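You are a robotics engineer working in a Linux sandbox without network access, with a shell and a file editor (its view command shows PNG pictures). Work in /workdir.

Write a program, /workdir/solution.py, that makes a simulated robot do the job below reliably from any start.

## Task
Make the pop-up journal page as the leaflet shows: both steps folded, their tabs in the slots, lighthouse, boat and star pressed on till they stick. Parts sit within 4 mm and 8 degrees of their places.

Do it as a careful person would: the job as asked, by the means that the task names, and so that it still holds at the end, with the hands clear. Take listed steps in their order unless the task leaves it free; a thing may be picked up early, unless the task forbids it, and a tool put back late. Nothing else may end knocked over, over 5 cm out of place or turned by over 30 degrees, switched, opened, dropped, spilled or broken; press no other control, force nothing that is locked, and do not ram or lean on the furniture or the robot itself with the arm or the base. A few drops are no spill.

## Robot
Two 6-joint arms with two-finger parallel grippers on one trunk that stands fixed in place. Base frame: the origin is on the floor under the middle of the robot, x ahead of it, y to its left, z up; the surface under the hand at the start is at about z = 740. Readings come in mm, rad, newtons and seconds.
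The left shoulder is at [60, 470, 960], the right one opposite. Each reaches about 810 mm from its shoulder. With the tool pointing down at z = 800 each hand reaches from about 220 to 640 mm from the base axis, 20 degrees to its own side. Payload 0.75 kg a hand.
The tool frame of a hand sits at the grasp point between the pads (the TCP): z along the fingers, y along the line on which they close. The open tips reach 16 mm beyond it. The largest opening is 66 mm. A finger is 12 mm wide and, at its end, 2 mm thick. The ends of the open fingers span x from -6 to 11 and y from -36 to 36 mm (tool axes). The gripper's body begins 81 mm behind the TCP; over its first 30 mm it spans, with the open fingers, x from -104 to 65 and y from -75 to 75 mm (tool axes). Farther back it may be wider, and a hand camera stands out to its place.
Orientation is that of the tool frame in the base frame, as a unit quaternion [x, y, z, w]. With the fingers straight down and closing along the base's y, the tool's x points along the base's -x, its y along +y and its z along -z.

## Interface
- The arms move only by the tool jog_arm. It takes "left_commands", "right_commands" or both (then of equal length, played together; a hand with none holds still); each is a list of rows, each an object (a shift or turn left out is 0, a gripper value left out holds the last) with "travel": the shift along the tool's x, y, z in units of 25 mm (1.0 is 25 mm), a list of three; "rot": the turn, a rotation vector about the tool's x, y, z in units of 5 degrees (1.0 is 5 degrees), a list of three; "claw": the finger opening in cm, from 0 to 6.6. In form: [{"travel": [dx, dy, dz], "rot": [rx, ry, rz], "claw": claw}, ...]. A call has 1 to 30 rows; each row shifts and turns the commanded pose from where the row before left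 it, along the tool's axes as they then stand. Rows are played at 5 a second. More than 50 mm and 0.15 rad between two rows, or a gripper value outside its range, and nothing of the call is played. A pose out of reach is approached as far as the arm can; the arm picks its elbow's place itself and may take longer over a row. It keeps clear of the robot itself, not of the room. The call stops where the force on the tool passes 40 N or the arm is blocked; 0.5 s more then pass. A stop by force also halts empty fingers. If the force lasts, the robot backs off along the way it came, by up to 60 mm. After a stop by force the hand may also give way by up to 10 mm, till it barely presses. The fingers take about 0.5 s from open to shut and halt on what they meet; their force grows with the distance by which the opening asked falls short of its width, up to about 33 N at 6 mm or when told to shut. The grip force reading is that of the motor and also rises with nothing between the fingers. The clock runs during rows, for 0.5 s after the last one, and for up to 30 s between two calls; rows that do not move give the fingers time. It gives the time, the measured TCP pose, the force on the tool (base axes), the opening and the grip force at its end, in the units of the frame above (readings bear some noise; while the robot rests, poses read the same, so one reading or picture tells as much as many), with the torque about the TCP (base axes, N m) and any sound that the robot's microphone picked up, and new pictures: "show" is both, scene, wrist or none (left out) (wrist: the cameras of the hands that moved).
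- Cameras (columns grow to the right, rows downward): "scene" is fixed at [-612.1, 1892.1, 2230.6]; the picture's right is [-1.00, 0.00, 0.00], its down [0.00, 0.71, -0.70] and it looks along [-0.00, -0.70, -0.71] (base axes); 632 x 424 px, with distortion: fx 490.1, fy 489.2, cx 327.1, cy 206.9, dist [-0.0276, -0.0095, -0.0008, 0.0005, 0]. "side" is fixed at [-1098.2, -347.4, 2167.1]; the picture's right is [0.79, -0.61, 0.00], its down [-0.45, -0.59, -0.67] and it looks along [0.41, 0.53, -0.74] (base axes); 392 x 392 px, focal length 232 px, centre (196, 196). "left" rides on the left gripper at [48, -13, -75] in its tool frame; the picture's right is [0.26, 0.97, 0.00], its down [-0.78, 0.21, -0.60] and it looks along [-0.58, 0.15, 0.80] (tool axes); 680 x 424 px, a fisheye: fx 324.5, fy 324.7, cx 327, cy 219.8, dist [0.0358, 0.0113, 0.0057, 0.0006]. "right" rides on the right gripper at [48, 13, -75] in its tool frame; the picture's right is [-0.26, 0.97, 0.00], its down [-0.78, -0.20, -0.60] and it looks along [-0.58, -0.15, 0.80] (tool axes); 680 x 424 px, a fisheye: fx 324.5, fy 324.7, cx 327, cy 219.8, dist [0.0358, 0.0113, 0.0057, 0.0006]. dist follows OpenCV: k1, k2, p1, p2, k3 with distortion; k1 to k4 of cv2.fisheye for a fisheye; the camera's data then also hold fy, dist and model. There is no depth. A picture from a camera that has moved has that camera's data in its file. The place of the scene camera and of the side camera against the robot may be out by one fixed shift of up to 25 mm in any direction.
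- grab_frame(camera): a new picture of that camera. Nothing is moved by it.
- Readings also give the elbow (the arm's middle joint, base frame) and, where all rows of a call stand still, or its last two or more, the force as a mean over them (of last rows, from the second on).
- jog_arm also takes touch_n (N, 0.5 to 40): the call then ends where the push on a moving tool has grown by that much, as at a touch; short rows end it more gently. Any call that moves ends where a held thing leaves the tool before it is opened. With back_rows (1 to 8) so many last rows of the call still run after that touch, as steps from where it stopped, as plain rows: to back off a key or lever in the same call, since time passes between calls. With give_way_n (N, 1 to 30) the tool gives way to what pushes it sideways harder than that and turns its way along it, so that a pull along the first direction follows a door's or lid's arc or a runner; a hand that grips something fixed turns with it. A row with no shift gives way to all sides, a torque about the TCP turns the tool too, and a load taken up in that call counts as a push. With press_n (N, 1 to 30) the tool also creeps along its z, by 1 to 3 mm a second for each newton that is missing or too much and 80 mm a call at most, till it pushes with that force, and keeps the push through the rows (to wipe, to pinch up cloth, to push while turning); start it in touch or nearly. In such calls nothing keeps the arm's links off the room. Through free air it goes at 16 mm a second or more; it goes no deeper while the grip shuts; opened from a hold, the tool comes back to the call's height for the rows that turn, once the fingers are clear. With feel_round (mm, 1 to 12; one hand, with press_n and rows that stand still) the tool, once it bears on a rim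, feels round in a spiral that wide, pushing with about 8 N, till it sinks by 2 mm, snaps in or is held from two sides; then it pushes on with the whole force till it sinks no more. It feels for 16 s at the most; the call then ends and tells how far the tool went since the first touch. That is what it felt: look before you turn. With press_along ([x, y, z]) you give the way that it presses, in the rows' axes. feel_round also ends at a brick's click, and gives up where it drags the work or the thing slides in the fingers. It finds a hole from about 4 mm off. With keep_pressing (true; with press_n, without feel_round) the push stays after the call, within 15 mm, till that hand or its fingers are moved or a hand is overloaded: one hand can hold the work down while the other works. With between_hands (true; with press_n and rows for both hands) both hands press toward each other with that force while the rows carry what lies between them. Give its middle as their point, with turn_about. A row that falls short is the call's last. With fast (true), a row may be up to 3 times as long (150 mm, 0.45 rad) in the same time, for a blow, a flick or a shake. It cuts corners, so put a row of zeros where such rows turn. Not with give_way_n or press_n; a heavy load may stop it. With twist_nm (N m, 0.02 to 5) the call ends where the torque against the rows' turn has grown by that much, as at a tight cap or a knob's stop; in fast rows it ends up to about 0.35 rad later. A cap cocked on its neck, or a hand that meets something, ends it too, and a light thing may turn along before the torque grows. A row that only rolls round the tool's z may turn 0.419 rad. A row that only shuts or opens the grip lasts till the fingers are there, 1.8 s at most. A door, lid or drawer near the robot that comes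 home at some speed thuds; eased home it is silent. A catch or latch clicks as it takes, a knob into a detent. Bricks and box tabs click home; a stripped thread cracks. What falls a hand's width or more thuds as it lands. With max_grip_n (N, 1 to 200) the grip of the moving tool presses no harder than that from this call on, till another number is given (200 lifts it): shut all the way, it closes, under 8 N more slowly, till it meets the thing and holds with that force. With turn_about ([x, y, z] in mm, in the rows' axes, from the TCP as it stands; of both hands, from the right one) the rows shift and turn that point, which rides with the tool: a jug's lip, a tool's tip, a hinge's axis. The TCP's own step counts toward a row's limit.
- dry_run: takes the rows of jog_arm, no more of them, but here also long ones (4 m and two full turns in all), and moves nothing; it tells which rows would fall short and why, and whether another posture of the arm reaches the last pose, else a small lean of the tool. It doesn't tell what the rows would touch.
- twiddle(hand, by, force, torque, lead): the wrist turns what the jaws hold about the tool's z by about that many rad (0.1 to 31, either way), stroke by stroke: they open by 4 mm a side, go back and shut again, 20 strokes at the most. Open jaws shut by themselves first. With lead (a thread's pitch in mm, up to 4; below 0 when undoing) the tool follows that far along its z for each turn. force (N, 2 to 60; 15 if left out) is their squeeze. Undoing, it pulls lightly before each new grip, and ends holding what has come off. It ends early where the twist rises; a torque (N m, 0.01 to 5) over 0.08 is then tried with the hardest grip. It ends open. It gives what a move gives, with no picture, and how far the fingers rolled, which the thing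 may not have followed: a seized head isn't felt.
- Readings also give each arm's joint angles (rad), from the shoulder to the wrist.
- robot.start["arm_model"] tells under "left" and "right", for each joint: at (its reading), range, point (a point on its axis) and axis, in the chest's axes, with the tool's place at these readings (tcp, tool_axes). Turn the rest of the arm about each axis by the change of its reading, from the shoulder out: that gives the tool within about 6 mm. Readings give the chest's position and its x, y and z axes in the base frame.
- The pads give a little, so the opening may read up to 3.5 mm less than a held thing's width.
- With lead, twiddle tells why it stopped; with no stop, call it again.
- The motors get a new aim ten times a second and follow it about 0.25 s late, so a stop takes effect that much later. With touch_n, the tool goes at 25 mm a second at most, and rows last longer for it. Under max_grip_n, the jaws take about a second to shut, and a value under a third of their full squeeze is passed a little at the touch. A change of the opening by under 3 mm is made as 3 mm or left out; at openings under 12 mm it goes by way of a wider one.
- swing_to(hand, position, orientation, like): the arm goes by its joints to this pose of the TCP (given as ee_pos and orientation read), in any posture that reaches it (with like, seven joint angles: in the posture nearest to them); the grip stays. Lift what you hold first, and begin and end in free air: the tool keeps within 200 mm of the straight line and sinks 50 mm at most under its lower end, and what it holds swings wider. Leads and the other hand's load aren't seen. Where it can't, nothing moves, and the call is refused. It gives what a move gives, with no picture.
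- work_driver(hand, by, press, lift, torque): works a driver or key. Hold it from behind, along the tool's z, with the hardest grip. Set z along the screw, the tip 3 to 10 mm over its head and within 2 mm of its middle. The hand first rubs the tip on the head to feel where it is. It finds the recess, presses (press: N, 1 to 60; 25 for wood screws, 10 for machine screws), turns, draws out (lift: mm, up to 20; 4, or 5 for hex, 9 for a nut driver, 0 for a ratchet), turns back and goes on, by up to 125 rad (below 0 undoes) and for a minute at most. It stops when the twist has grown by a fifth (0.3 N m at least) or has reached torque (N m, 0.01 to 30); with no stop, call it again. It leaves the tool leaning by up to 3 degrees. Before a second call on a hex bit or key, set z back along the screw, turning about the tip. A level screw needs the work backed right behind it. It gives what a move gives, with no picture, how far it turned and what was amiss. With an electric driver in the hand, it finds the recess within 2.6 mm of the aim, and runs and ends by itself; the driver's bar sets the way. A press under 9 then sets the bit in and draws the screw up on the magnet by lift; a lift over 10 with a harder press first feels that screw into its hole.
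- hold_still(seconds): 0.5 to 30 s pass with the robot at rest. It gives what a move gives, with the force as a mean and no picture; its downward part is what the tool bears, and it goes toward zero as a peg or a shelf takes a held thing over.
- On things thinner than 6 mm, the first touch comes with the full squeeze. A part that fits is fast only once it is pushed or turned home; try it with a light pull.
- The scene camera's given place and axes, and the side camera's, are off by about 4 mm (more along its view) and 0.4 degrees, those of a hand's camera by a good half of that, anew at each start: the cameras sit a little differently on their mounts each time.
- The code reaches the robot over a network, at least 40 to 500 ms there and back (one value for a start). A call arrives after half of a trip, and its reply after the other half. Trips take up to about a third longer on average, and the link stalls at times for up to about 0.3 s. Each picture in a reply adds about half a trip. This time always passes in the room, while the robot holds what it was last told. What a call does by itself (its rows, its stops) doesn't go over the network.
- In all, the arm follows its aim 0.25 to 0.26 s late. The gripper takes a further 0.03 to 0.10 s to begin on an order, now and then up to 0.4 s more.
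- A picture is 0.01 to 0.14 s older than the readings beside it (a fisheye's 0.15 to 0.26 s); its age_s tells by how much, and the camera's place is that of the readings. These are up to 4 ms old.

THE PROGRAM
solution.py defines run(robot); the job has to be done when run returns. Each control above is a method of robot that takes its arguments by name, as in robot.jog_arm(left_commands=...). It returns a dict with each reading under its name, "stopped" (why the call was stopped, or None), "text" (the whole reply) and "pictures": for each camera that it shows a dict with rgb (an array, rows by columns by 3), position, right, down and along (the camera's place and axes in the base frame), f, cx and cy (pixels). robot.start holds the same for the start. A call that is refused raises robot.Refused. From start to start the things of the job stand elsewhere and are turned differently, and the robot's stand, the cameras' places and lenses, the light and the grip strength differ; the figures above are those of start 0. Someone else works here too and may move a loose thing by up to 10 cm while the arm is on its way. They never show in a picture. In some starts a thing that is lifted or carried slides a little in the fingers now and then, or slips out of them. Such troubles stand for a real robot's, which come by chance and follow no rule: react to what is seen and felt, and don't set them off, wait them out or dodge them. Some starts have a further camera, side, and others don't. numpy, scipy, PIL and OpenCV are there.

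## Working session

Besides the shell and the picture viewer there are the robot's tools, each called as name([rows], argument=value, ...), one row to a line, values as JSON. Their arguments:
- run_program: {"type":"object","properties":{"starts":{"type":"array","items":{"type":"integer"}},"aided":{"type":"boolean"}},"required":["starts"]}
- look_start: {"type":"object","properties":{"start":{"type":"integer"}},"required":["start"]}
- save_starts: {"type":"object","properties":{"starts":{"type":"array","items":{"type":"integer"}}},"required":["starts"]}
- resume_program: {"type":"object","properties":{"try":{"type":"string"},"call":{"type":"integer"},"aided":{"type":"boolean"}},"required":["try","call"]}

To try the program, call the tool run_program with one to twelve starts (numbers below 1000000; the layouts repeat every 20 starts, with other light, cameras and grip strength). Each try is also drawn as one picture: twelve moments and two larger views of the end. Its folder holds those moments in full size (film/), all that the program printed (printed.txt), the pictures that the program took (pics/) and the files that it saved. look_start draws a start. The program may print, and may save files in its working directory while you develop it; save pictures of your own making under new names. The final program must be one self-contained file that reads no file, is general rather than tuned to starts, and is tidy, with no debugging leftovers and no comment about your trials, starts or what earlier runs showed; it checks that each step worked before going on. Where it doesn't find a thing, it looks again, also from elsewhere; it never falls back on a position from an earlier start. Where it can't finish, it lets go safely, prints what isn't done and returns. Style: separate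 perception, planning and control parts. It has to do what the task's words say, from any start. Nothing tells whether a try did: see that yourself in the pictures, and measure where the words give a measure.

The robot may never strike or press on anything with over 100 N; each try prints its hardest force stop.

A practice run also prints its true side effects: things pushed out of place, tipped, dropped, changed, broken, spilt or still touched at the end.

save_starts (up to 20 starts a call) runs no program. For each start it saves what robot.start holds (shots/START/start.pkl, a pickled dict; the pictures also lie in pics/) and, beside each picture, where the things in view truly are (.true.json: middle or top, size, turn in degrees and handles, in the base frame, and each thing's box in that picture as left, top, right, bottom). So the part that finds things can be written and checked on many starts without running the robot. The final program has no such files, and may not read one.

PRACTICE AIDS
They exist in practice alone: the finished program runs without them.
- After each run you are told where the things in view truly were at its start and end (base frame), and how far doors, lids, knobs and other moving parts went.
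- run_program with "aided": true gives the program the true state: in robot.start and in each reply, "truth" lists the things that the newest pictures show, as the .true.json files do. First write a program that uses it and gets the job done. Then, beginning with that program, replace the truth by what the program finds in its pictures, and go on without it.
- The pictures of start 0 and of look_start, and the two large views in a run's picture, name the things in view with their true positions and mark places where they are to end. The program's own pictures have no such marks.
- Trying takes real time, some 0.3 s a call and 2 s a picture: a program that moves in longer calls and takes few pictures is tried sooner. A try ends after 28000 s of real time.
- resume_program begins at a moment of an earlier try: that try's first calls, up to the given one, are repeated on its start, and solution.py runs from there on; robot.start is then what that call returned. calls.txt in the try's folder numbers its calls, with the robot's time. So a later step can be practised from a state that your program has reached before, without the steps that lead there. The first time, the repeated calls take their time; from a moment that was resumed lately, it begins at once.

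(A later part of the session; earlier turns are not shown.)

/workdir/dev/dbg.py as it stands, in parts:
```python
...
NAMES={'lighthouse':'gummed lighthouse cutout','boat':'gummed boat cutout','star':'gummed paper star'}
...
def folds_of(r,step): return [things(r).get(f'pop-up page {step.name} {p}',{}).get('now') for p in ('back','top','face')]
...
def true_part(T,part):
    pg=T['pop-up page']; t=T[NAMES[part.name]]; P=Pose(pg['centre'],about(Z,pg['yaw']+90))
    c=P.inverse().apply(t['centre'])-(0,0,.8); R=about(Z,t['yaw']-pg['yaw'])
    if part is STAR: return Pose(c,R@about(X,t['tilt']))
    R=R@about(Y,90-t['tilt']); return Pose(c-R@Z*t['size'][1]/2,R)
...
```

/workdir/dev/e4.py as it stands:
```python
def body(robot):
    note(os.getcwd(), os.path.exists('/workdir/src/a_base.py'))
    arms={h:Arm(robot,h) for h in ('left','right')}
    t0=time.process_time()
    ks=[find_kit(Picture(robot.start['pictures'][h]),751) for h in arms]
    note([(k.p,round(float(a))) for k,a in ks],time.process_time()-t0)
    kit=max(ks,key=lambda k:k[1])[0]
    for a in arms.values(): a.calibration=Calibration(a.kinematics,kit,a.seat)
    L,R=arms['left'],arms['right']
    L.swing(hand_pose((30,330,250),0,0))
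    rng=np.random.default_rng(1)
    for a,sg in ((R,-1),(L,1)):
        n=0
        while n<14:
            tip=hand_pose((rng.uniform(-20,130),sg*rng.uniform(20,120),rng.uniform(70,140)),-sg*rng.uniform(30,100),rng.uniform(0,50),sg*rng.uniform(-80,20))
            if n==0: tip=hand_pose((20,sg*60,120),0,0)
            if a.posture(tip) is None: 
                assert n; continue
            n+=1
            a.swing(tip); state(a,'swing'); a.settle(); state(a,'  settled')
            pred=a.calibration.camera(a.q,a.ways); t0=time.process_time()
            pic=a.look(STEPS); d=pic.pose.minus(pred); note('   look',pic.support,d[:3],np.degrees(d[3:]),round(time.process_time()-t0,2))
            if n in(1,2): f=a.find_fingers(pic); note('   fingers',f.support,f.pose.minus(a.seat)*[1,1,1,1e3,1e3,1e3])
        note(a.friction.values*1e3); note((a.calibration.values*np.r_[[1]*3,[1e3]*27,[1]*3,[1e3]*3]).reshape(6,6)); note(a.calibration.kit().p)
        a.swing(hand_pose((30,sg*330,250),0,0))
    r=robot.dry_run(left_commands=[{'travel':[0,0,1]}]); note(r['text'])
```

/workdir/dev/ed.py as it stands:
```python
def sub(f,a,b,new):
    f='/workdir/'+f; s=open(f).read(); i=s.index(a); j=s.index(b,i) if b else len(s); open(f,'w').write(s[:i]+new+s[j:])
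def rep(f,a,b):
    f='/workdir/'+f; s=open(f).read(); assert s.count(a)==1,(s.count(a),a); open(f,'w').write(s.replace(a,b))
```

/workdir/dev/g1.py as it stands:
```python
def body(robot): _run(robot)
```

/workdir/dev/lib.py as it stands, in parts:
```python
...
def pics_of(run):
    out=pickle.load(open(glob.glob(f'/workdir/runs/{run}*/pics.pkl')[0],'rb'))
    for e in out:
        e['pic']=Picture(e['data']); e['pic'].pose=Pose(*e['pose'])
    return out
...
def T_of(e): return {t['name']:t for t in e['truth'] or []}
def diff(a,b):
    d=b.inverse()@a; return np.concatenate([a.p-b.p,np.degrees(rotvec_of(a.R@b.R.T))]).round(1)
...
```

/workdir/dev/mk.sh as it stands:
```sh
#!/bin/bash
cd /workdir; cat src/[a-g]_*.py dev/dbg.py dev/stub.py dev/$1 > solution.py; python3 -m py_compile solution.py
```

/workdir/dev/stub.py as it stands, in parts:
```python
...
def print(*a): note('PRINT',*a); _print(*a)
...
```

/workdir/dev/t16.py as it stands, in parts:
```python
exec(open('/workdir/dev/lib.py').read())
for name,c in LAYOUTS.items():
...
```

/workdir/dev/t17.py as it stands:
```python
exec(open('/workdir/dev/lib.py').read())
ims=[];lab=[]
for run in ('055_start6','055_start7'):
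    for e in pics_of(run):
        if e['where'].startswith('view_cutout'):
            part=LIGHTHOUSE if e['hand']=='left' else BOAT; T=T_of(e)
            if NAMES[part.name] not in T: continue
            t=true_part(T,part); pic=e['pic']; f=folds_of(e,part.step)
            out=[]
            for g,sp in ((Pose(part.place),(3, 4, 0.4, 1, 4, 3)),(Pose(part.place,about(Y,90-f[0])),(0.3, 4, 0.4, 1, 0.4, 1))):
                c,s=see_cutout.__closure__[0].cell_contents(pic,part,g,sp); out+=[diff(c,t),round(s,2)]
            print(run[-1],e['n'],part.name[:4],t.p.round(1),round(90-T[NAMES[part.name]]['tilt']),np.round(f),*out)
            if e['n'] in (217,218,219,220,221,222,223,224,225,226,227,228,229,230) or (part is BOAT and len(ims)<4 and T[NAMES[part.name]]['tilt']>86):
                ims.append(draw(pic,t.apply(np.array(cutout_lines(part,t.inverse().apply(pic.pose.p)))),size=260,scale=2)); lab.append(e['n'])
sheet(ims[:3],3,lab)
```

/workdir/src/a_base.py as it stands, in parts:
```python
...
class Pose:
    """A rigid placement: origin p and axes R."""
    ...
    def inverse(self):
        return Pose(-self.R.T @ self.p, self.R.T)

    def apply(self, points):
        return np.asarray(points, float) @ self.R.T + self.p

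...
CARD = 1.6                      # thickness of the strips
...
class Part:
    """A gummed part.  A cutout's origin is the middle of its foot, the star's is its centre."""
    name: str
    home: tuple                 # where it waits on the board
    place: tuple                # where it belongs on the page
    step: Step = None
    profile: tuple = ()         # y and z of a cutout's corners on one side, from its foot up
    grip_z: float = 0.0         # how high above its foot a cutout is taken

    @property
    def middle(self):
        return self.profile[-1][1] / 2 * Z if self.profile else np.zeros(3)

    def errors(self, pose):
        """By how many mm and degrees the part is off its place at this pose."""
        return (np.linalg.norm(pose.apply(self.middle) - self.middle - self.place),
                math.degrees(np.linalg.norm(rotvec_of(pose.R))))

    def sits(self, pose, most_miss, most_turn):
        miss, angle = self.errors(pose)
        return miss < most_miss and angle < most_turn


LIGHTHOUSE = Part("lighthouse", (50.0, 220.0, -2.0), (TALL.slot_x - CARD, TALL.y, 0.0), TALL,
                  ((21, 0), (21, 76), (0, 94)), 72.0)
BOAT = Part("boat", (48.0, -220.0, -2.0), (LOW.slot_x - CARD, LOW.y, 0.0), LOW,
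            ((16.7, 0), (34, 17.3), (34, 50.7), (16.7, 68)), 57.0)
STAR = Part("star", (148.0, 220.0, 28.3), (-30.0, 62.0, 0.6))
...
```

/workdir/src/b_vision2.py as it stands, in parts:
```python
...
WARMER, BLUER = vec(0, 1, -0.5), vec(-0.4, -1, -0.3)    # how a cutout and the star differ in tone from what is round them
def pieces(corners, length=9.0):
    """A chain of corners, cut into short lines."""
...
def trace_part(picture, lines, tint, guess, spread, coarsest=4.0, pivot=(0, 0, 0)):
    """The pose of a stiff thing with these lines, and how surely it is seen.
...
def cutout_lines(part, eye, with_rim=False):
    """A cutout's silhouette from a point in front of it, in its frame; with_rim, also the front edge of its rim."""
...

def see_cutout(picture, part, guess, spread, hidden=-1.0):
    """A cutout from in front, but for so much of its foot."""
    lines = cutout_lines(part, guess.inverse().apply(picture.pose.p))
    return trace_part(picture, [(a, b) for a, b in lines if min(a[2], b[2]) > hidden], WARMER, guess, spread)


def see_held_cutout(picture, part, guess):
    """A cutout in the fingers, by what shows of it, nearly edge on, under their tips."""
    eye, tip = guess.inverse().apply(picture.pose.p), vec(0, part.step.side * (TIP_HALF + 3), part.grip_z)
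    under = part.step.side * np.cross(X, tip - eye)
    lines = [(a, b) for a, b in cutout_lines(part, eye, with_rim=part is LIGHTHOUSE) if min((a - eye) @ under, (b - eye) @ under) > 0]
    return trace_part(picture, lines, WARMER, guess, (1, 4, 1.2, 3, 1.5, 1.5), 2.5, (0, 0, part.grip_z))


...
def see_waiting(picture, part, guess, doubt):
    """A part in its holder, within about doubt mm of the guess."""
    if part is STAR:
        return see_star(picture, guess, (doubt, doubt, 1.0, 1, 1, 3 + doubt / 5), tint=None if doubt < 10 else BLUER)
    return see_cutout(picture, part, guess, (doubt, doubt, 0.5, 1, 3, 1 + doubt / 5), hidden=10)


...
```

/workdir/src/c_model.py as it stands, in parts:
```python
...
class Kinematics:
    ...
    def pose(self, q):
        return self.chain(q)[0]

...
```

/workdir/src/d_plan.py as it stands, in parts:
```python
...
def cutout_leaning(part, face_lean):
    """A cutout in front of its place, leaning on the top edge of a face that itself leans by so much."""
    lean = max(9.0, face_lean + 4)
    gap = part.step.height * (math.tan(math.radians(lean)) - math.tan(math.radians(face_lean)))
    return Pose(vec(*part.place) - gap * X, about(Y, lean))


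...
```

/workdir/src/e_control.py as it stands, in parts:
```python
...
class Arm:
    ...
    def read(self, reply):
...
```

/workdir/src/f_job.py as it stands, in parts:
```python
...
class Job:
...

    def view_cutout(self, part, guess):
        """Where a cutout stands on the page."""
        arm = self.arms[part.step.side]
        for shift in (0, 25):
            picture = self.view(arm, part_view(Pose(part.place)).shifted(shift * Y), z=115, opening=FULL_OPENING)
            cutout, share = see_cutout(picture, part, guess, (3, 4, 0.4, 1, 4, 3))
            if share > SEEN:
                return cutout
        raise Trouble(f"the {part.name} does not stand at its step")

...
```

View /workdir/pics/a.png

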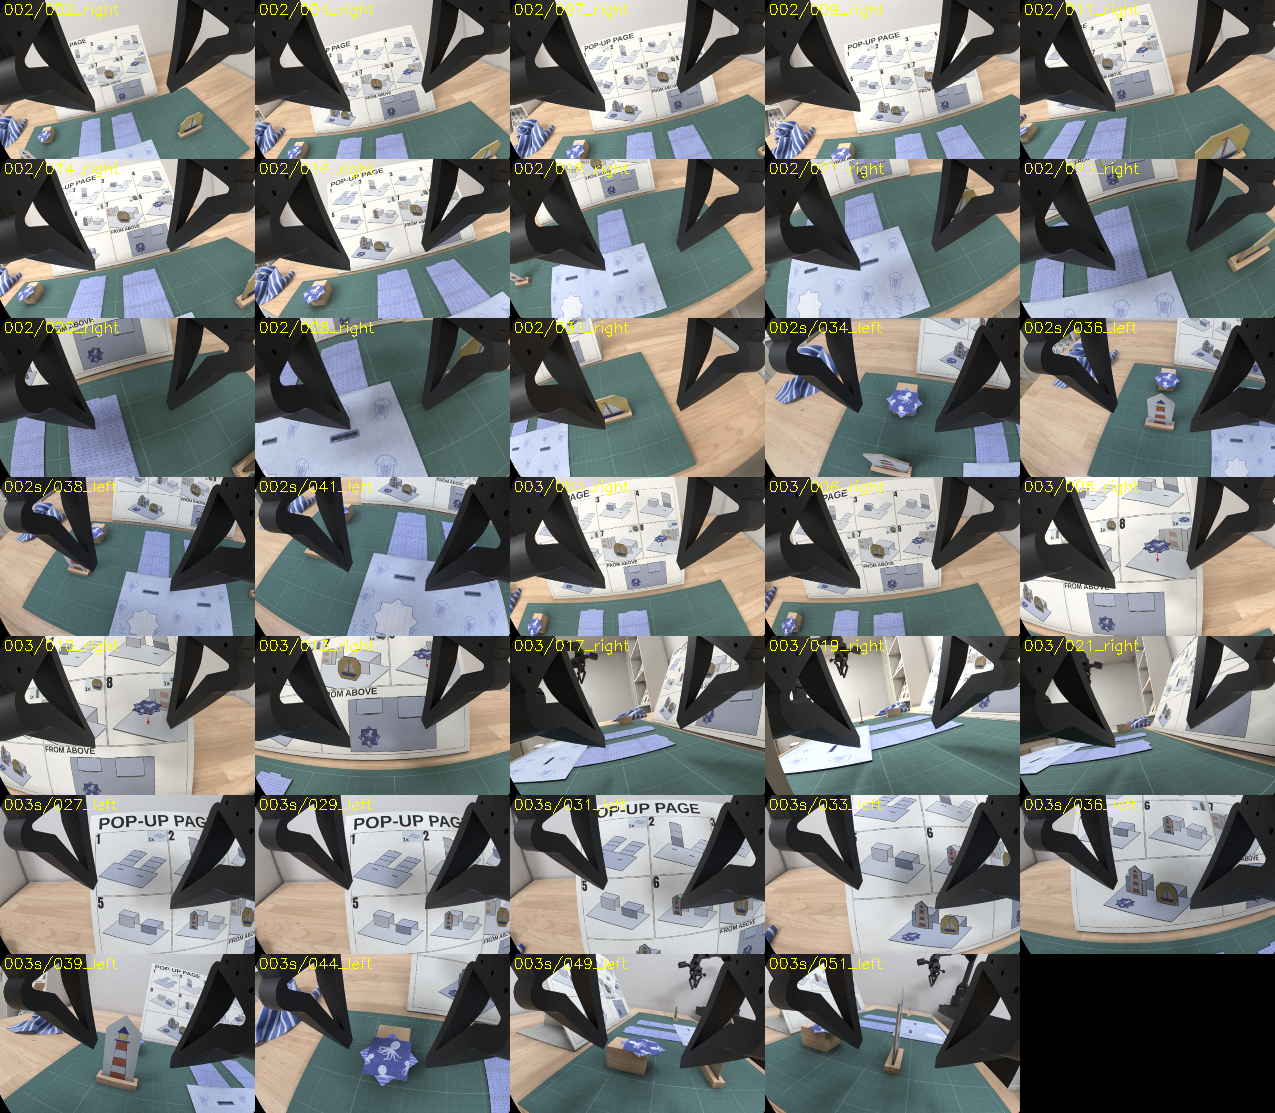

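```bash
cd /workdir && sed -i 's/see_cutout.__closure__\[0\].cell_contents/see_cutout/' dev/t17.py && python3 dev/t17.py
```

```text
6 199 ligh [23.8 56.  -0.1] 10 [87. 91. 88.] [ 5.3  0.3  0.4  0.2 -3.8  0.4] 0.85 [ 6.6  0.3  0.9  0.3 -5.8  0.2] 0.83
6 229 ligh [31.2 56.6  0.2] 1 [88. 90. 91.] [ 3.8 -0.2  0.1  0.1 -2.   0.6] 0.88 [-0.6 -0.5  0.  -0.1  1.1 -0.1] 0.78
6 258 ligh [30.  56.   0.2] 0 [89. 89. 92.] [ 5.2  0.4  0.   0.1 -2.   0.5] 0.88 [ 0.6  0.1  0.1  0.   1.1 -0.1] 0.78
6 284 ligh [30.  56.   0.2] 0 [89. 89. 92.] [ 4.9  0.4  0.   0.1 -2.4  0.3] 0.87 [ 0.5 -0.  -0.  -0.1  0.6 -0.1] 0.78
6 317 boat [  4.8 -51.    0.5] 21 [86. 92. 86.] [ 15.9   0.7  -0.5  -0.2 -18.9  -1.1] 0.74 [ 12.3   0.3   0.2  -0.4 -16.6  -0.4] 0.69
6 343 boat [ 17.  -51.    0.2] 0 [88. 92. 89.] [-0.3  0.6 -0.2 -0.1  1.  -0.4] 1.0 [-0.6  0.6 -0.3 -0.1  1.7 -0.1] 1.0
7 193 ligh [22.2 57.   0.2] 12 [86. 92. 88.] [ 6.8 -0.5  0.1  0.1 -4.6  0.7] 0.8 [ 8.2 -0.4  0.5  0.3 -6.8  0.2] 0.8
7 218 ligh [32.  56.5  0.2] 0 [89. 92. 89.] [ 3.1  0.6  0.   0.1 -1.8  0.8] 0.9 [-1.5  0.2 -0.  -0.1  1.4  0.1] 0.85
7 245 ligh [30.8 56.5  0.2] -1 [89. 91. 90.] [ 4.2  0.5  0.1  0.1 -1.6  0.7] 0.85 [-0.3  0.2  0.  -0.1  1.5 -0.1] 0.88
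7 278 boat [ 12.6 -51.    0.5] 8 [87. 92. 88.] [ 0.1 -0.4 -0.5  0.1 -0.2 -0.1] 1.0 [ 3.1 -0.6 -0.8 -0.1 -4.1 -0.6] 0.73
7 304 boat [ 16.2 -51.6   0.2] 0 [89. 91. 90.] [ 0.3  0.2 -0.3 -0.   0.3 -0.1] 1.0 [ 0.1  0.1 -0.3 -0.1  0.7 -0. ] 1.0
```

View /workdir/pics/a.png

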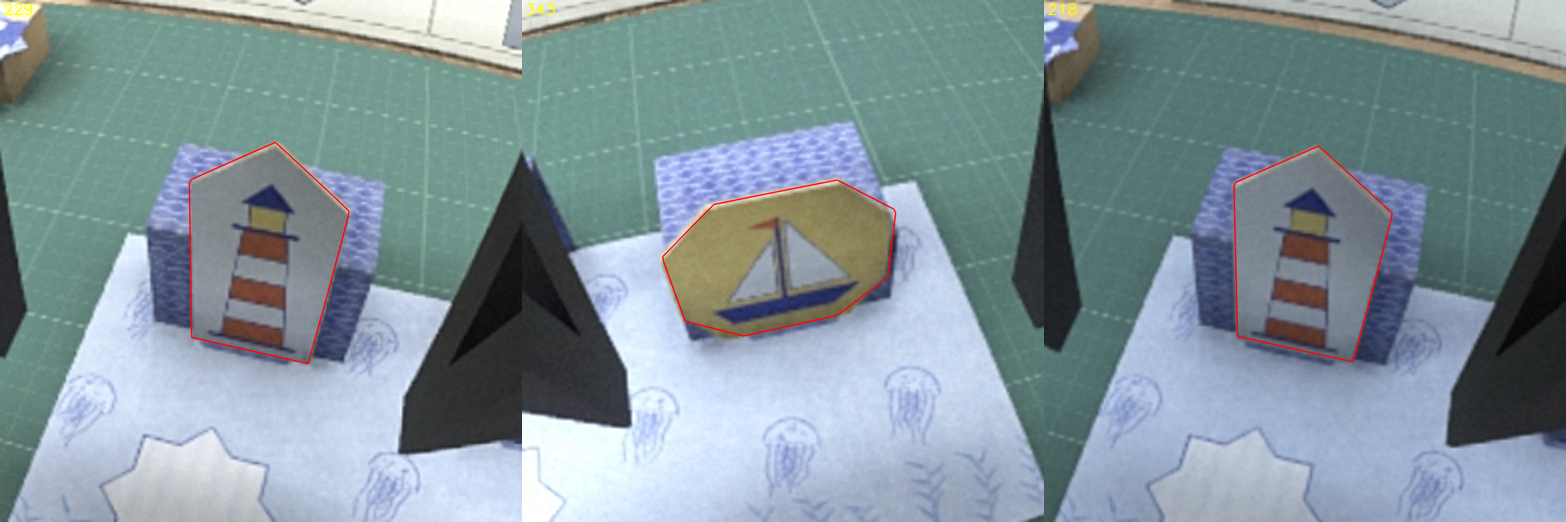

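```bash
cd /workdir && cat > /tmp/p.py <<'E'
exec(open('/workdir/dev/ed.py').read())
sub('src/b_vision2.py','def see_cutout','def see_held','''def see_cutout(picture, part, guess, spread, in_holder=False):
    """A cutout from in front.  Its holder hides its foot; on the page the lower end of its colours stands out most."""
    lines = [(a, b) for a, b in cutout_lines(part, guess.inverse().apply(picture.pose.p)) if min(a[2], b[2]) > 10]
    if not in_holder:
        y, z = part.coloured_foot
        lines += pieces([(-CARD / 2, y, z), (-CARD / 2, -y, z)], 6)
    return trace_part(picture, lines, WARMER, guess, spread)


''')
rep('src/b_vision2.py','hidden=10)','in_holder=True)')
rep('src/a_base.py','''    grip_z: float''','''    coloured_foot: tuple = ()   # ... and those of the lower corner of its coloured part
    grip_z: float''')
rep('src/a_base.py','(0, 94)), 72.0)','(0, 94)), (11, 6.5), 72.0)')
rep('src/a_base.py','(16.7, 68)), 57.0)','(16.7, 68)), (16.7, 0), 57.0)')
E
python3 /tmp/p.py; cat > dev/t17.py <<'E'
exec(open('/workdir/dev/lib.py').read())
import dataclasses
for run in ('055_start6','055_start7'):
    for e in pics_of(run):
        if e['where'].startswith('view_cutout'):
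            part=LIGHTHOUSE if e['hand']=='left' else BOAT; T=T_of(e)
            if NAMES[part.name] not in T: continue
            t=true_part(T,part); pic=e['pic']; f=folds_of(e,part.step)
            out=[]
            for z in (6.5,8) if part is LIGHTHOUSE else (0,):
                p=dataclasses.replace(part,coloured_foot=(part.coloured_foot[0],z))
                c,s=see_cutout(pic,p,cutout_leaning(part,90-f[0]) if T[NAMES[part.name]]['tilt']<86 else Pose(part.place),(3, 4, 0.4, 1, 4, 3)); out+=[diff(c,t),round(s,2)]
            print(run[-1],e['n'],part.name[:4],round(90-T[NAMES[part.name]]['tilt']),*out)
E
python3 dev/t17.py
```

```text
6 199 ligh 10 [0.4 0.1 0.4 0.1 0.2 0.7] 1.0 [-0.8  0.   0.6  0.   1.1  0.6] 1.0
6 229 ligh 1 [ 0.1 -0.4 -0.1 -0.   0.6  0. ] 1.0 [-0.8 -0.5 -0.1 -0.1  1.2  0.1] 1.0
6 258 ligh 0 [ 1.4  0.2 -0.1  0.1  0.7 -0.1] 1.0 [ 0.4  0.2 -0.1  0.1  1.3 -0.3] 1.0
6 284 ligh 0 [ 1.3  0.2 -0.1  0.   0.1 -0.1] 1.0 [ 0.3 -0.  -0.1 -0.2  0.8 -0.1] 1.0
6 317 boat 21 [-0.4  0.4  0.7 -0.3 -1.9 -0.2] 1.0
6 343 boat 0 [ 0.1  0.6 -0.3 -0.2  0.6 -0.5] 1.0
7 193 ligh 12 [ 1.6 -0.6  0.3  0.1 -0.4  0.6] 1.0 [ 0.3 -0.7  0.5 -0.   0.7  0.4] 1.0
7 218 ligh 0 [-0.7  0.2 -0.  -0.1  0.8  0.1] 1.0 [-1.6  0.2 -0.1 -0.1  1.5  0. ] 1.0
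7 245 ligh -1 [ 0.5  0.2 -0.  -0.   1.  -0.1] 1.0 [-0.4  0.1 -0.1 -0.2  1.6 -0.1] 1.0
7 278 boat 8 [ 0.4 -0.5 -0.6 -0.1 -0.3 -0.3] 1.0
7 304 boat 0 [ 0.7  0.1 -0.2 -0.1 -0.  -0.2] 1.0
```

```bash
cd /workdir && sed -i 's/(11, 6.5), 72.0/(11, 7), 72.0/' src/a_base.py && dev/mk.sh g1.py
```

```text
(no output)
```

run_program(starts=[1,2,5,8,9,13], aided=true)

```text
start 1: the program ran to its end; ended at 275 s after 136 calls; force stops 0; side effects: none; picture: runs/056_start1/film.png
truly, at the start (base frame, mm): gummed lighthouse cutout middle [302.0, 250.0, 796.0], turned -90.0 degrees; gummed boat cutout middle [300.0, -190.0, 783.0], turned -90.0 degrees; gummed paper star middle [400.0, 250.0, 779.0], turned -90.0 degrees; pop-up page low step back middle [341.0, -22.0, 750.0], turned to 0.1 degrees (shut 90.0, open 0.0); pop-up page middle [252.0, 30.0, 750.0], turned -90.0 degrees; pop-up page low step top middle [386.0, -22.0, 750.0], turned to 0.0 degrees (shut 90.0, open 0.0); pop-up project board middle [330.0, 30.0, 759.0], turned -90.0 degrees; pop-up page tall step back middle [348.0, 88.0, 750.0], turned to 0.1 degrees (shut 90.0, open 0.0); pop-up page low step face middle [431.0, -22.0, 750.0], turned to 0.0 degrees (shut 90.0, open 0.0); pop-up page tall step top middle [393.0, 88.0, 750.0], turned to 0.0 degrees (shut 90.0, open 0.0); pop-up page tall step face middle [438.0, 88.0, 750.0], turned to 0.0 degrees (shut 90.0, open 0.0); cotton cloth middle [498.0, 569.0, 759.0], its own corners [[569.0, 681.0, 755.0], [473.0, 645.0, 741.0], [364.0, 637.0, 741.0], [544.0, 463.0, 741.0]], 31% lying open; pop-up leaflet middle [605.0, 30.0, 873.0], turned -90.0 degrees
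truly, at the end (base frame, mm): gummed lighthouse cutout middle [304.0, 251.0, 796.0], turned -90.0 degrees; gummed boat cutout middle [301.0, -189.0, 783.0], turned -90.0 degrees; gummed paper star middle [400.0, 251.0, 779.0], turned -90.0 degrees; pop-up page tall step face middle [288.0, 91.0, 821.0], turned to 45.3 degrees (shut 90.0, open 0.0); pop-up page tall step top middle [328.0, 91.0, 811.0], turned to 70.9 degrees (shut 90.0, open 0.0); pop-up page tall step back middle [333.0, 91.0, 774.0], turned to 68.1 degrees (shut 90.0, open 0.0); cotton cloth middle [498.0, 569.0, 759.0], its own corners [[569.0, 681.0, 755.0], [473.0, 645.0, 741.0], [364.0, 637.0, 741.0], [544.0, 463.0, 741.0]], 31% lying open; pop-up page low step back middle [343.0, -19.0, 750.0], turned to 0.0 degrees (shut 90.0, open 0.0); pop-up page low step top middle [388.0, -19.0, 750.0], turned to 0.0 degrees (shut 90.0, open 0.0); pop-up page low step face middle [433.0, -18.0, 750.0], turned to 0.0 degrees (shut 90.0, open 0.0); pop-up page middle [254.0, 33.0, 750.0], turned -90.0 degrees; pop-up project board middle [330.0, 31.0, 759.0], turned -90.0 degrees
truly, parts that move: pop-up page low step back turns from 90 (shut) to 0 (open) degrees: 0.1 at the start, 0 to 0.1 on the way, 0 at the end; pop-up page low step top turns from 90 (shut) to 0 (open) degrees: 0 at the start, 0 to 0 on the way, 0 at the end; pop-up page tall step back turns from 90 (shut) to 0 (open) degrees: 0.1 at the start, 0 to 131.9 on the way, 68.1 at the end; pop-up page low step face turns from 90 (shut) to 0 (open) degrees: 0 at the start, 0 to 0 on the way, 0 at the end; pop-up page tall step top turns from 90 (shut) to 0 (open) degrees: 0 at the start, 0 to 129.1 on the way, 70.9 at the end; pop-up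 page tall step face turns from 90 (shut) to 0 (open) degrees: 0 at the start, -4.3 to 90.9 on the way, 45.3 at the end
Stopped: the tab does not stay in its slot.  Not done: the tall step, the low step, the lighthouse, the boat, the star.

start 2: the program ran to its end; ended at 292 s after 138 calls; force stops 0; side effects: none; picture: runs/056_start2/film.png
truly, at the start (base frame, mm): gummed lighthouse cutout middle [402.0, 250.0, 796.0], turned -90.0 degrees; gummed boat cutout middle [400.0, -190.0, 783.0], turned -90.0 degrees; gummed paper star middle [500.0, 250.0, 779.0], turned -90.0 degrees; pop-up page middle [352.0, 30.0, 750.0], turned -90.0 degrees; pop-up page low step back middle [441.0, -22.0, 750.0], turned to 0.1 degrees (shut 90.0, open 0.0); pop-up page low step top middle [486.0, -22.0, 750.0], turned to 0.0 degrees (shut 90.0, open 0.0); pop-up project board middle [430.0, 30.0, 759.0], turned -90.0 degrees; pop-up page low step face middle [531.0, -22.0, 750.0], turned to 0.0 degrees (shut 90.0, open 0.0); pop-up page tall step back middle [448.0, 88.0, 750.0], turned to 0.1 degrees (shut 90.0, open 0.0); pop-up page tall step top middle [493.0, 88.0, 750.0], turned to 0.0 degrees (shut 90.0, open 0.0); pop-up page tall step face middle [538.0, 88.0, 750.0], turned to 0.0 degrees (shut 90.0, open 0.0); pop-up leaflet middle [705.0, 30.0, 873.0], turned -90.0 degrees
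truly, at the end (base frame, mm): gummed lighthouse cutout middle [404.0, 251.0, 796.0], turned -90.0 degrees; gummed boat cutout middle [401.0, -189.0, 783.0], turned -90.0 degrees; gummed paper star middle [501.0, 251.0, 779.0], turned -90.0 degrees; pop-up page tall step face middle [392.0, 91.0, 827.0], turned to 47.0 degrees (shut 90.0, open 0.0); pop-up page tall step top middle [431.0, 91.0, 812.0], turned to 64.4 degrees (shut 90.0, open 0.0); pop-up page tall step back middle [434.0, 92.0, 774.0], turned to 67.9 degrees (shut 90.0, open 0.0); pop-up page low step back middle [444.0, -18.0, 750.0], turned to -0.0 degrees (shut 90.0, open 0.0); cotton cloth middle [598.0, 569.0, 759.0], its own corners [[670.0, 681.0, 755.0], [573.0, 645.0, 741.0], [464.0, 637.0, 741.0], [644.0, 463.0, 741.0]], 31% lying open; pop-up page low step top middle [489.0, -18.0, 750.0], turned to 0.0 degrees (shut 90.0, open 0.0); pop-up page low step face middle [534.0, -17.0, 750.0], turned to 0.0 degrees (shut 90.0, open 0.0); pop-up page middle [355.0, 32.0, 750.0], turned -89.0 degrees; pop-up project board middle [431.0, 31.0, 759.0], turned -90.0 degrees
truly, parts that move: pop-up page low step back turns from 90 (shut) to 0 (open) degrees: 0.1 at the start, 0 to 0.1 on the way, -0 at the end; pop-up page low step top turns from 90 (shut) to 0 (open) degrees: 0 at the start, 0 to 0 on the way, 0 at the end; pop-up page low step face turns from 90 (shut) to 0 (open) degrees: 0 at the start, 0 to 0 on the way, 0 at the end; pop-up page tall step back turns from 90 (shut) to 0 (open) degrees: 0.1 at the start, -0 to 130.9 on the way, 67.9 at the end; pop-up page tall step top turns from 90 (shut) to 0 (open) degrees: 0 at the start, 0 to 111.1 on the way, 64.4 at the end; pop-up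 page tall step face turns from 90 (shut) to 0 (open) degrees: 0 at the start, -3.9 to 93.3 on the way, 47 at the end
Stopped: the tab does not stay in its slot.  Not done: the tall step, the low step, the lighthouse, the boat, the star.

start 5: the program ran to its end; ended at 966 s after 421 calls; force stops 0; side effects: none; picture: runs/056_start5/film.png
truly, at the start (base frame, mm): gummed lighthouse cutout middle [302.0, 250.0, 796.0], turned -90.0 degrees; gummed boat cutout middle [300.0, -190.0, 783.0], turned -90.0 degrees; gummed paper star middle [400.0, 250.0, 779.0], turned -90.0 degrees; pop-up page low step back middle [341.0, -22.0, 750.0], turned to 0.1 degrees (shut 90.0, open 0.0); pop-up page middle [252.0, 30.0, 750.0], turned -90.0 degrees; pop-up project board middle [330.0, 30.0, 759.0], turned -90.0 degrees; pop-up page low step top middle [386.0, -22.0, 750.0], turned to 0.0 degrees (shut 90.0, open 0.0); pop-up page tall step back middle [348.0, 88.0, 750.0], turned to 0.1 degrees (shut 90.0, open 0.0); pop-up page low step face middle [431.0, -22.0, 750.0], turned to 0.0 degrees (shut 90.0, open 0.0); pop-up page tall step top middle [393.0, 88.0, 750.0], turned to 0.0 degrees (shut 90.0, open 0.0); pop-up page tall step face middle [438.0, 88.0, 750.0], turned to 0.0 degrees (shut 90.0, open 0.0); pop-up leaflet middle [610.0, 19.0, 873.0], turned -91.0 degrees; cotton cloth middle [498.0, 569.0, 759.0], its own corners [[570.0, 681.0, 755.0], [473.0, 645.0, 741.0], [364.0, 637.0, 741.0], [544.0, 463.0, 741.0]], 31% lying open
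truly, at the end (base frame, mm): gummed lighthouse cutout middle [333.0, 92.0, 799.0], turned -90.0 degrees; gummed boat cutout middle [320.0, -18.0, 786.0], turned -90.0 degrees; gummed paper star middle [272.0, 96.0, 752.0], turned -90.0 degrees; pop-up page tall step top middle [354.0, 92.0, 802.0], turned to 90.2 degrees (shut 90.0, open 0.0); pop-up page tall step face middle [335.0, 92.0, 776.0], turned to 90.5 degrees (shut 90.0, open 0.0); pop-up page tall step back middle [373.0, 92.0, 776.0], turned to 89.9 degrees (shut 90.0, open 0.0); pop-up page low step top middle [348.0, -18.0, 788.0], turned to 91.1 degrees (shut 90.0, open 0.0); pop-up page low step face middle [322.0, -18.0, 769.0], turned to 90.2 degrees (shut 90.0, open 0.0); pop-up page low step back middle [374.0, -18.0, 769.0], turned to 89.0 degrees (shut 90.0, open 0.0); cotton cloth middle [498.0, 569.0, 759.0], its own corners [[570.0, 681.0, 755.0], [473.0, 645.0, 741.0], [364.0, 637.0, 741.0], [544.0, 463.0, 741.0]], 31% lying open; pop-up page middle [303.0, 34.0, 750.0], turned -90.0 degrees; pop-up project board middle [332.0, 30.0, 759.0], turned -90.0 degrees
truly, parts that move: pop-up page low step back turns from 90 (shut) to 0 (open) degrees: 0.1 at the start, 0 to 90.2 on the way, 89 at the end; pop-up page low step top turns from 90 (shut) to 0 (open) degrees: 0 at the start, 0 to 105.8 on the way, 91.1 at the end; pop-up page tall step back turns from 90 (shut) to 0 (open) degrees: 0.1 at the start, 0 to 132.6 on the way, 89.9 at the end; pop-up page low step face turns from 90 (shut) to 0 (open) degrees: 0 at the start, -4.4 to 102.4 on the way, 90.2 at the end; pop-up page tall step top turns from 90 (shut) to 0 (open) degrees: 0 at the start, 0 to 110.8 on the way, 90.2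 at the end; pop-up page tall step face turns from 90 (shut) to 0 (open) degrees: 0 at the start, -6 to 92.7 on the way, 90.5 at the end
The lighthouse sits 0.7 mm and 0.5 degrees off its place.
The boat sits 0.7 mm and 0.3 degrees off its place.
The star sits 0.9 mm and 0.2 degrees off its place.
The page is done.

start 8: the program ran to its end; ended at 295 s after 137 calls; force stops 0; side effects: none; picture: runs/056_start8/film.png
truly, at the start (base frame, mm): gummed lighthouse cutout middle [302.0, 250.0, 796.0], turned -90.0 degrees; gummed boat cutout middle [300.0, -190.0, 783.0], turned -90.0 degrees; gummed paper star middle [400.0, 250.0, 779.0], turned -90.0 degrees; pop-up page low step back middle [341.0, -22.0, 750.0], turned to 0.1 degrees (shut 90.0, open 0.0); pop-up page middle [252.0, 30.0, 750.0], turned -90.0 degrees; pop-up page low step top middle [386.0, -22.0, 750.0], turned to 0.0 degrees (shut 90.0, open 0.0); pop-up project board middle [330.0, 30.0, 759.0], turned -90.0 degrees; pop-up page low step face middle [431.0, -22.0, 750.0], turned to 0.0 degrees (shut 90.0, open 0.0); pop-up page tall step top middle [393.0, 88.0, 750.0], turned to 0.0 degrees (shut 90.0, open 0.0); pop-up page tall step face middle [438.0, 88.0, 750.0], turned to 0.0 degrees (shut 90.0, open 0.0); pop-up page tall step back middle [348.0, 88.0, 750.0], turned to 0.1 degrees (shut 90.0, open 0.0); cotton cloth middle [498.0, 569.0, 759.0], its own corners [[570.0, 681.0, 755.0], [473.0, 645.0, 741.0], [364.0, 637.0, 741.0], [544.0, 463.0, 741.0]], 31% lying open; pop-up leaflet middle [612.0, 7.0, 873.0], turned -92.0 degrees
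truly, at the end (base frame, mm): gummed lighthouse cutout middle [304.0, 251.0, 796.0], turned -90.0 degrees; gummed boat cutout middle [301.0, -189.0, 783.0], turned -90.0 degrees; gummed paper star middle [401.0, 251.0, 779.0], turned -90.0 degrees; pop-up page tall step face middle [290.0, 90.0, 824.0], turned to 47.0 degrees (shut 90.0, open 0.0); pop-up page tall step top middle [329.0, 90.0, 812.0], turned to 66.9 degrees (shut 90.0, open 0.0); pop-up page tall step back middle [333.0, 90.0, 774.0], turned to 68.0 degrees (shut 90.0, open 0.0); pop-up page low step back middle [343.0, -20.0, 750.0], turned to 0.0 degrees (shut 90.0, open 0.0); cotton cloth middle [498.0, 569.0, 759.0], its own corners [[570.0, 681.0, 755.0], [473.0, 645.0, 741.0], [364.0, 637.0, 741.0], [544.0, 463.0, 741.0]], 31% lying open; pop-up page low step top middle [388.0, -19.0, 750.0], turned to 0.0 degrees (shut 90.0, open 0.0); pop-up page low step face middle [432.0, -19.0, 750.0], turned to 0.0 degrees (shut 90.0, open 0.0); pop-up page middle [253.0, 32.0, 750.0], turned -90.0 degrees; pop-up project board middle [331.0, 31.0, 759.0], turned -90.0 degrees
truly, parts that move: pop-up page low step back turns from 90 (shut) to 0 (open) degrees: 0.1 at the start, 0 to 0.1 on the way, 0 at the end; pop-up page low step top turns from 90 (shut) to 0 (open) degrees: 0 at the start, 0 to 0 on the way, 0 at the end; pop-up page low step face turns from 90 (shut) to 0 (open) degrees: 0 at the start, 0 to 0 on the way, 0 at the end; pop-up page tall step top turns from 90 (shut) to 0 (open) degrees: 0 at the start, 0 to 115.6 on the way, 66.9 at the end; pop-up page tall step face turns from 90 (shut) to 0 (open) degrees: 0 at the start, -6 to 93.2 on the way, 47 at the end; pop-up page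 tall step back turns from 90 (shut) to 0 (open) degrees: 0.1 at the start, 0 to 131.4 on the way, 68 at the end
Stopped: the tab does not stay in its slot.  Not done: the tall step, the low step, the lighthouse, the boat, the star.

start 9: the program ran to its end; ended at 302 s after 136 calls; force stops 0; side effects: none; picture: runs/056_start9/film.png
truly, at the start (base frame, mm): gummed lighthouse cutout middle [302.0, 150.0, 796.0], turned -90.0 degrees; gummed boat cutout middle [300.0, -290.0, 783.0], turned -90.0 degrees; gummed paper star middle [400.0, 150.0, 779.0], turned -90.0 degrees; pop-up page low step back middle [341.0, -122.0, 750.0], turned to 0.1 degrees (shut 90.0, open 0.0); pop-up page low step top middle [386.0, -122.0, 750.0], turned to 0.0 degrees (shut 90.0, open 0.0); pop-up page low step face middle [431.0, -122.0, 750.0], turned to 0.0 degrees (shut 90.0, open 0.0); pop-up page tall step back middle [348.0, -12.0, 750.0], turned to 0.1 degrees (shut 90.0, open 0.0); pop-up page tall step top middle [393.0, -12.0, 750.0], turned to 0.0 degrees (shut 90.0, open 0.0); pop-up project board middle [330.0, -70.0, 759.0], turned -90.0 degrees; pop-up page middle [252.0, -70.0, 750.0], turned -90.0 degrees; pop-up page tall step face middle [438.0, -12.0, 750.0], turned to 0.0 degrees (shut 90.0, open 0.0); pop-up leaflet middle [608.0, -65.0, 873.0], turned -90.0 degrees
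truly, at the end (base frame, mm): gummed lighthouse cutout middle [305.0, 151.0, 796.0], turned -90.0 degrees; gummed boat cutout middle [301.0, -289.0, 783.0], turned -90.0 degrees; gummed paper star middle [401.0, 151.0, 779.0], turned -90.0 degrees; pop-up page tall step face middle [289.0, -9.0, 820.0], turned to 43.8 degrees (shut 90.0, open 0.0); pop-up page tall step top middle [330.0, -9.0, 810.0], turned to 72.8 degrees (shut 90.0, open 0.0); pop-up page tall step back middle [334.0, -9.0, 774.0], turned to 67.6 degrees (shut 90.0, open 0.0); cotton cloth middle [498.0, 469.0, 759.0], its own corners [[570.0, 581.0, 755.0], [473.0, 545.0, 741.0], [364.0, 537.0, 741.0], [544.0, 363.0, 741.0]], 31% lying open; pop-up page low step back middle [345.0, -118.0, 750.0], turned to -0.0 degrees (shut 90.0, open 0.0); pop-up page low step top middle [390.0, -118.0, 750.0], turned to 0.0 degrees (shut 90.0, open 0.0); pop-up page low step face middle [434.0, -118.0, 750.0], turned to 0.0 degrees (shut 90.0, open 0.0); pop-up page middle [255.0, -67.0, 750.0], turned -89.0 degrees; pop-up project board middle [331.0, -69.0, 759.0], turned -90.0 degrees
truly, parts that move: pop-up page low step back turns from 90 (shut) to 0 (open) degrees: 0.1 at the start, 0 to 0.1 on the way, -0 at the end; pop-up page low step top turns from 90 (shut) to 0 (open) degrees: 0 at the start, 0 to 0 on the way, 0 at the end; pop-up page low step face turns from 90 (shut) to 0 (open) degrees: 0 at the start, 0 to 0 on the way, 0 at the end; pop-up page tall step back turns from 90 (shut) to 0 (open) degrees: 0.1 at the start, 0 to 130.3 on the way, 67.6 at the end; pop-up page tall step top turns from 90 (shut) to 0 (open) degrees: 0 at the start, 0 to 130.8 on the way, 72.8 at the end;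 pop-up page tall step face turns from 90 (shut) to 0 (open) degrees: 0 at the start, -5 to 87.6 on the way, 43.8 at the end
Stopped: the tab does not stay in its slot.  Not done: the tall step, the low step, the lighthouse, the boat, the star.

start 13: the program ran to its end; ended at 269 s after 136 calls; force stops 0; side effects: none; picture: runs/056_start13/film.png
truly, at the start (base frame, mm): gummed lighthouse cutout middle [402.0, 200.0, 796.0], turned -90.0 degrees; gummed boat cutout middle [400.0, -240.0, 783.0], turned -90.0 degrees; gummed paper star middle [500.0, 200.0, 779.0], turned -90.0 degrees; pop-up page low step back middle [441.0, -72.0, 750.0], turned to 0.1 degrees (shut 90.0, open 0.0); pop-up page low step top middle [486.0, -72.0, 750.0], turned to 0.0 degrees (shut 90.0, open 0.0); pop-up page middle [352.0, -20.0, 750.0], turned -90.0 degrees; pop-up project board middle [430.0, -20.0, 759.0], turned -90.0 degrees; pop-up page low step face middle [531.0, -72.0, 750.0], turned to 0.0 degrees (shut 90.0, open 0.0); pop-up page tall step back middle [448.0, 38.0, 750.0], turned to 0.1 degrees (shut 90.0, open 0.0); pop-up page tall step top middle [493.0, 38.0, 750.0], turned to 0.0 degrees (shut 90.0, open 0.0); pop-up page tall step face middle [538.0, 38.0, 750.0], turned to 0.0 degrees (shut 90.0, open 0.0); pop-up leaflet middle [712.0, -14.0, 873.0], turned -91.0 degrees
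truly, at the end (base frame, mm): gummed lighthouse cutout middle [404.0, 201.0, 796.0], turned -90.0 degrees; gummed boat cutout middle [401.0, -239.0, 783.0], turned -90.0 degrees; gummed paper star middle [501.0, 201.0, 779.0], turned -90.0 degrees; pop-up page tall step face middle [387.0, 41.0, 818.0], turned to 45.4 degrees (shut 90.0, open 0.0); pop-up page tall step top middle [428.0, 41.0, 810.0], turned to 74.0 degrees (shut 90.0, open 0.0); pop-up page tall step back middle [433.0, 41.0, 774.0], turned to 67.9 degrees (shut 90.0, open 0.0); cotton cloth middle [598.0, 519.0, 759.0], its own corners [[670.0, 631.0, 755.0], [573.0, 595.0, 741.0], [464.0, 587.0, 741.0], [644.0, 413.0, 741.0]], 31% lying open; pop-up page low step back middle [443.0, -69.0, 750.0], turned to 0.0 degrees (shut 90.0, open 0.0); pop-up page low step top middle [488.0, -68.0, 750.0], turned to -0.0 degrees (shut 90.0, open 0.0); pop-up page low step face middle [532.0, -68.0, 750.0], turned to 0.0 degrees (shut 90.0, open 0.0); pop-up page middle [353.0, -17.0, 750.0], turned -90.0 degrees; pop-up project board middle [431.0, -19.0, 759.0], turned -90.0 degrees
truly, parts that move: pop-up page low step back turns from 90 (shut) to 0 (open) degrees: 0.1 at the start, 0 to 0.1 on the way, 0 at the end; pop-up page low step top turns from 90 (shut) to 0 (open) degrees: 0 at the start, 0 to 0 on the way, -0 at the end; pop-up page low step face turns from 90 (shut) to 0 (open) degrees: 0 at the start, 0 to 0 on the way, 0 at the end; pop-up page tall step back turns from 90 (shut) to 0 (open) degrees: 0.1 at the start, 0 to 132.3 on the way, 67.9 at the end; pop-up page tall step top turns from 90 (shut) to 0 (open) degrees: 0 at the start, 0 to 131.2 on the way, 74 at the end; pop-up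 page tall step face turns from 90 (shut) to 0 (open) degrees: 0 at the start, -6.8 to 91.3 on the way, 45.4 at the end
Stopped: the tab does not stay in its slot.  Not done: the tall step, the low step, the lighthouse, the boat, the star.
```

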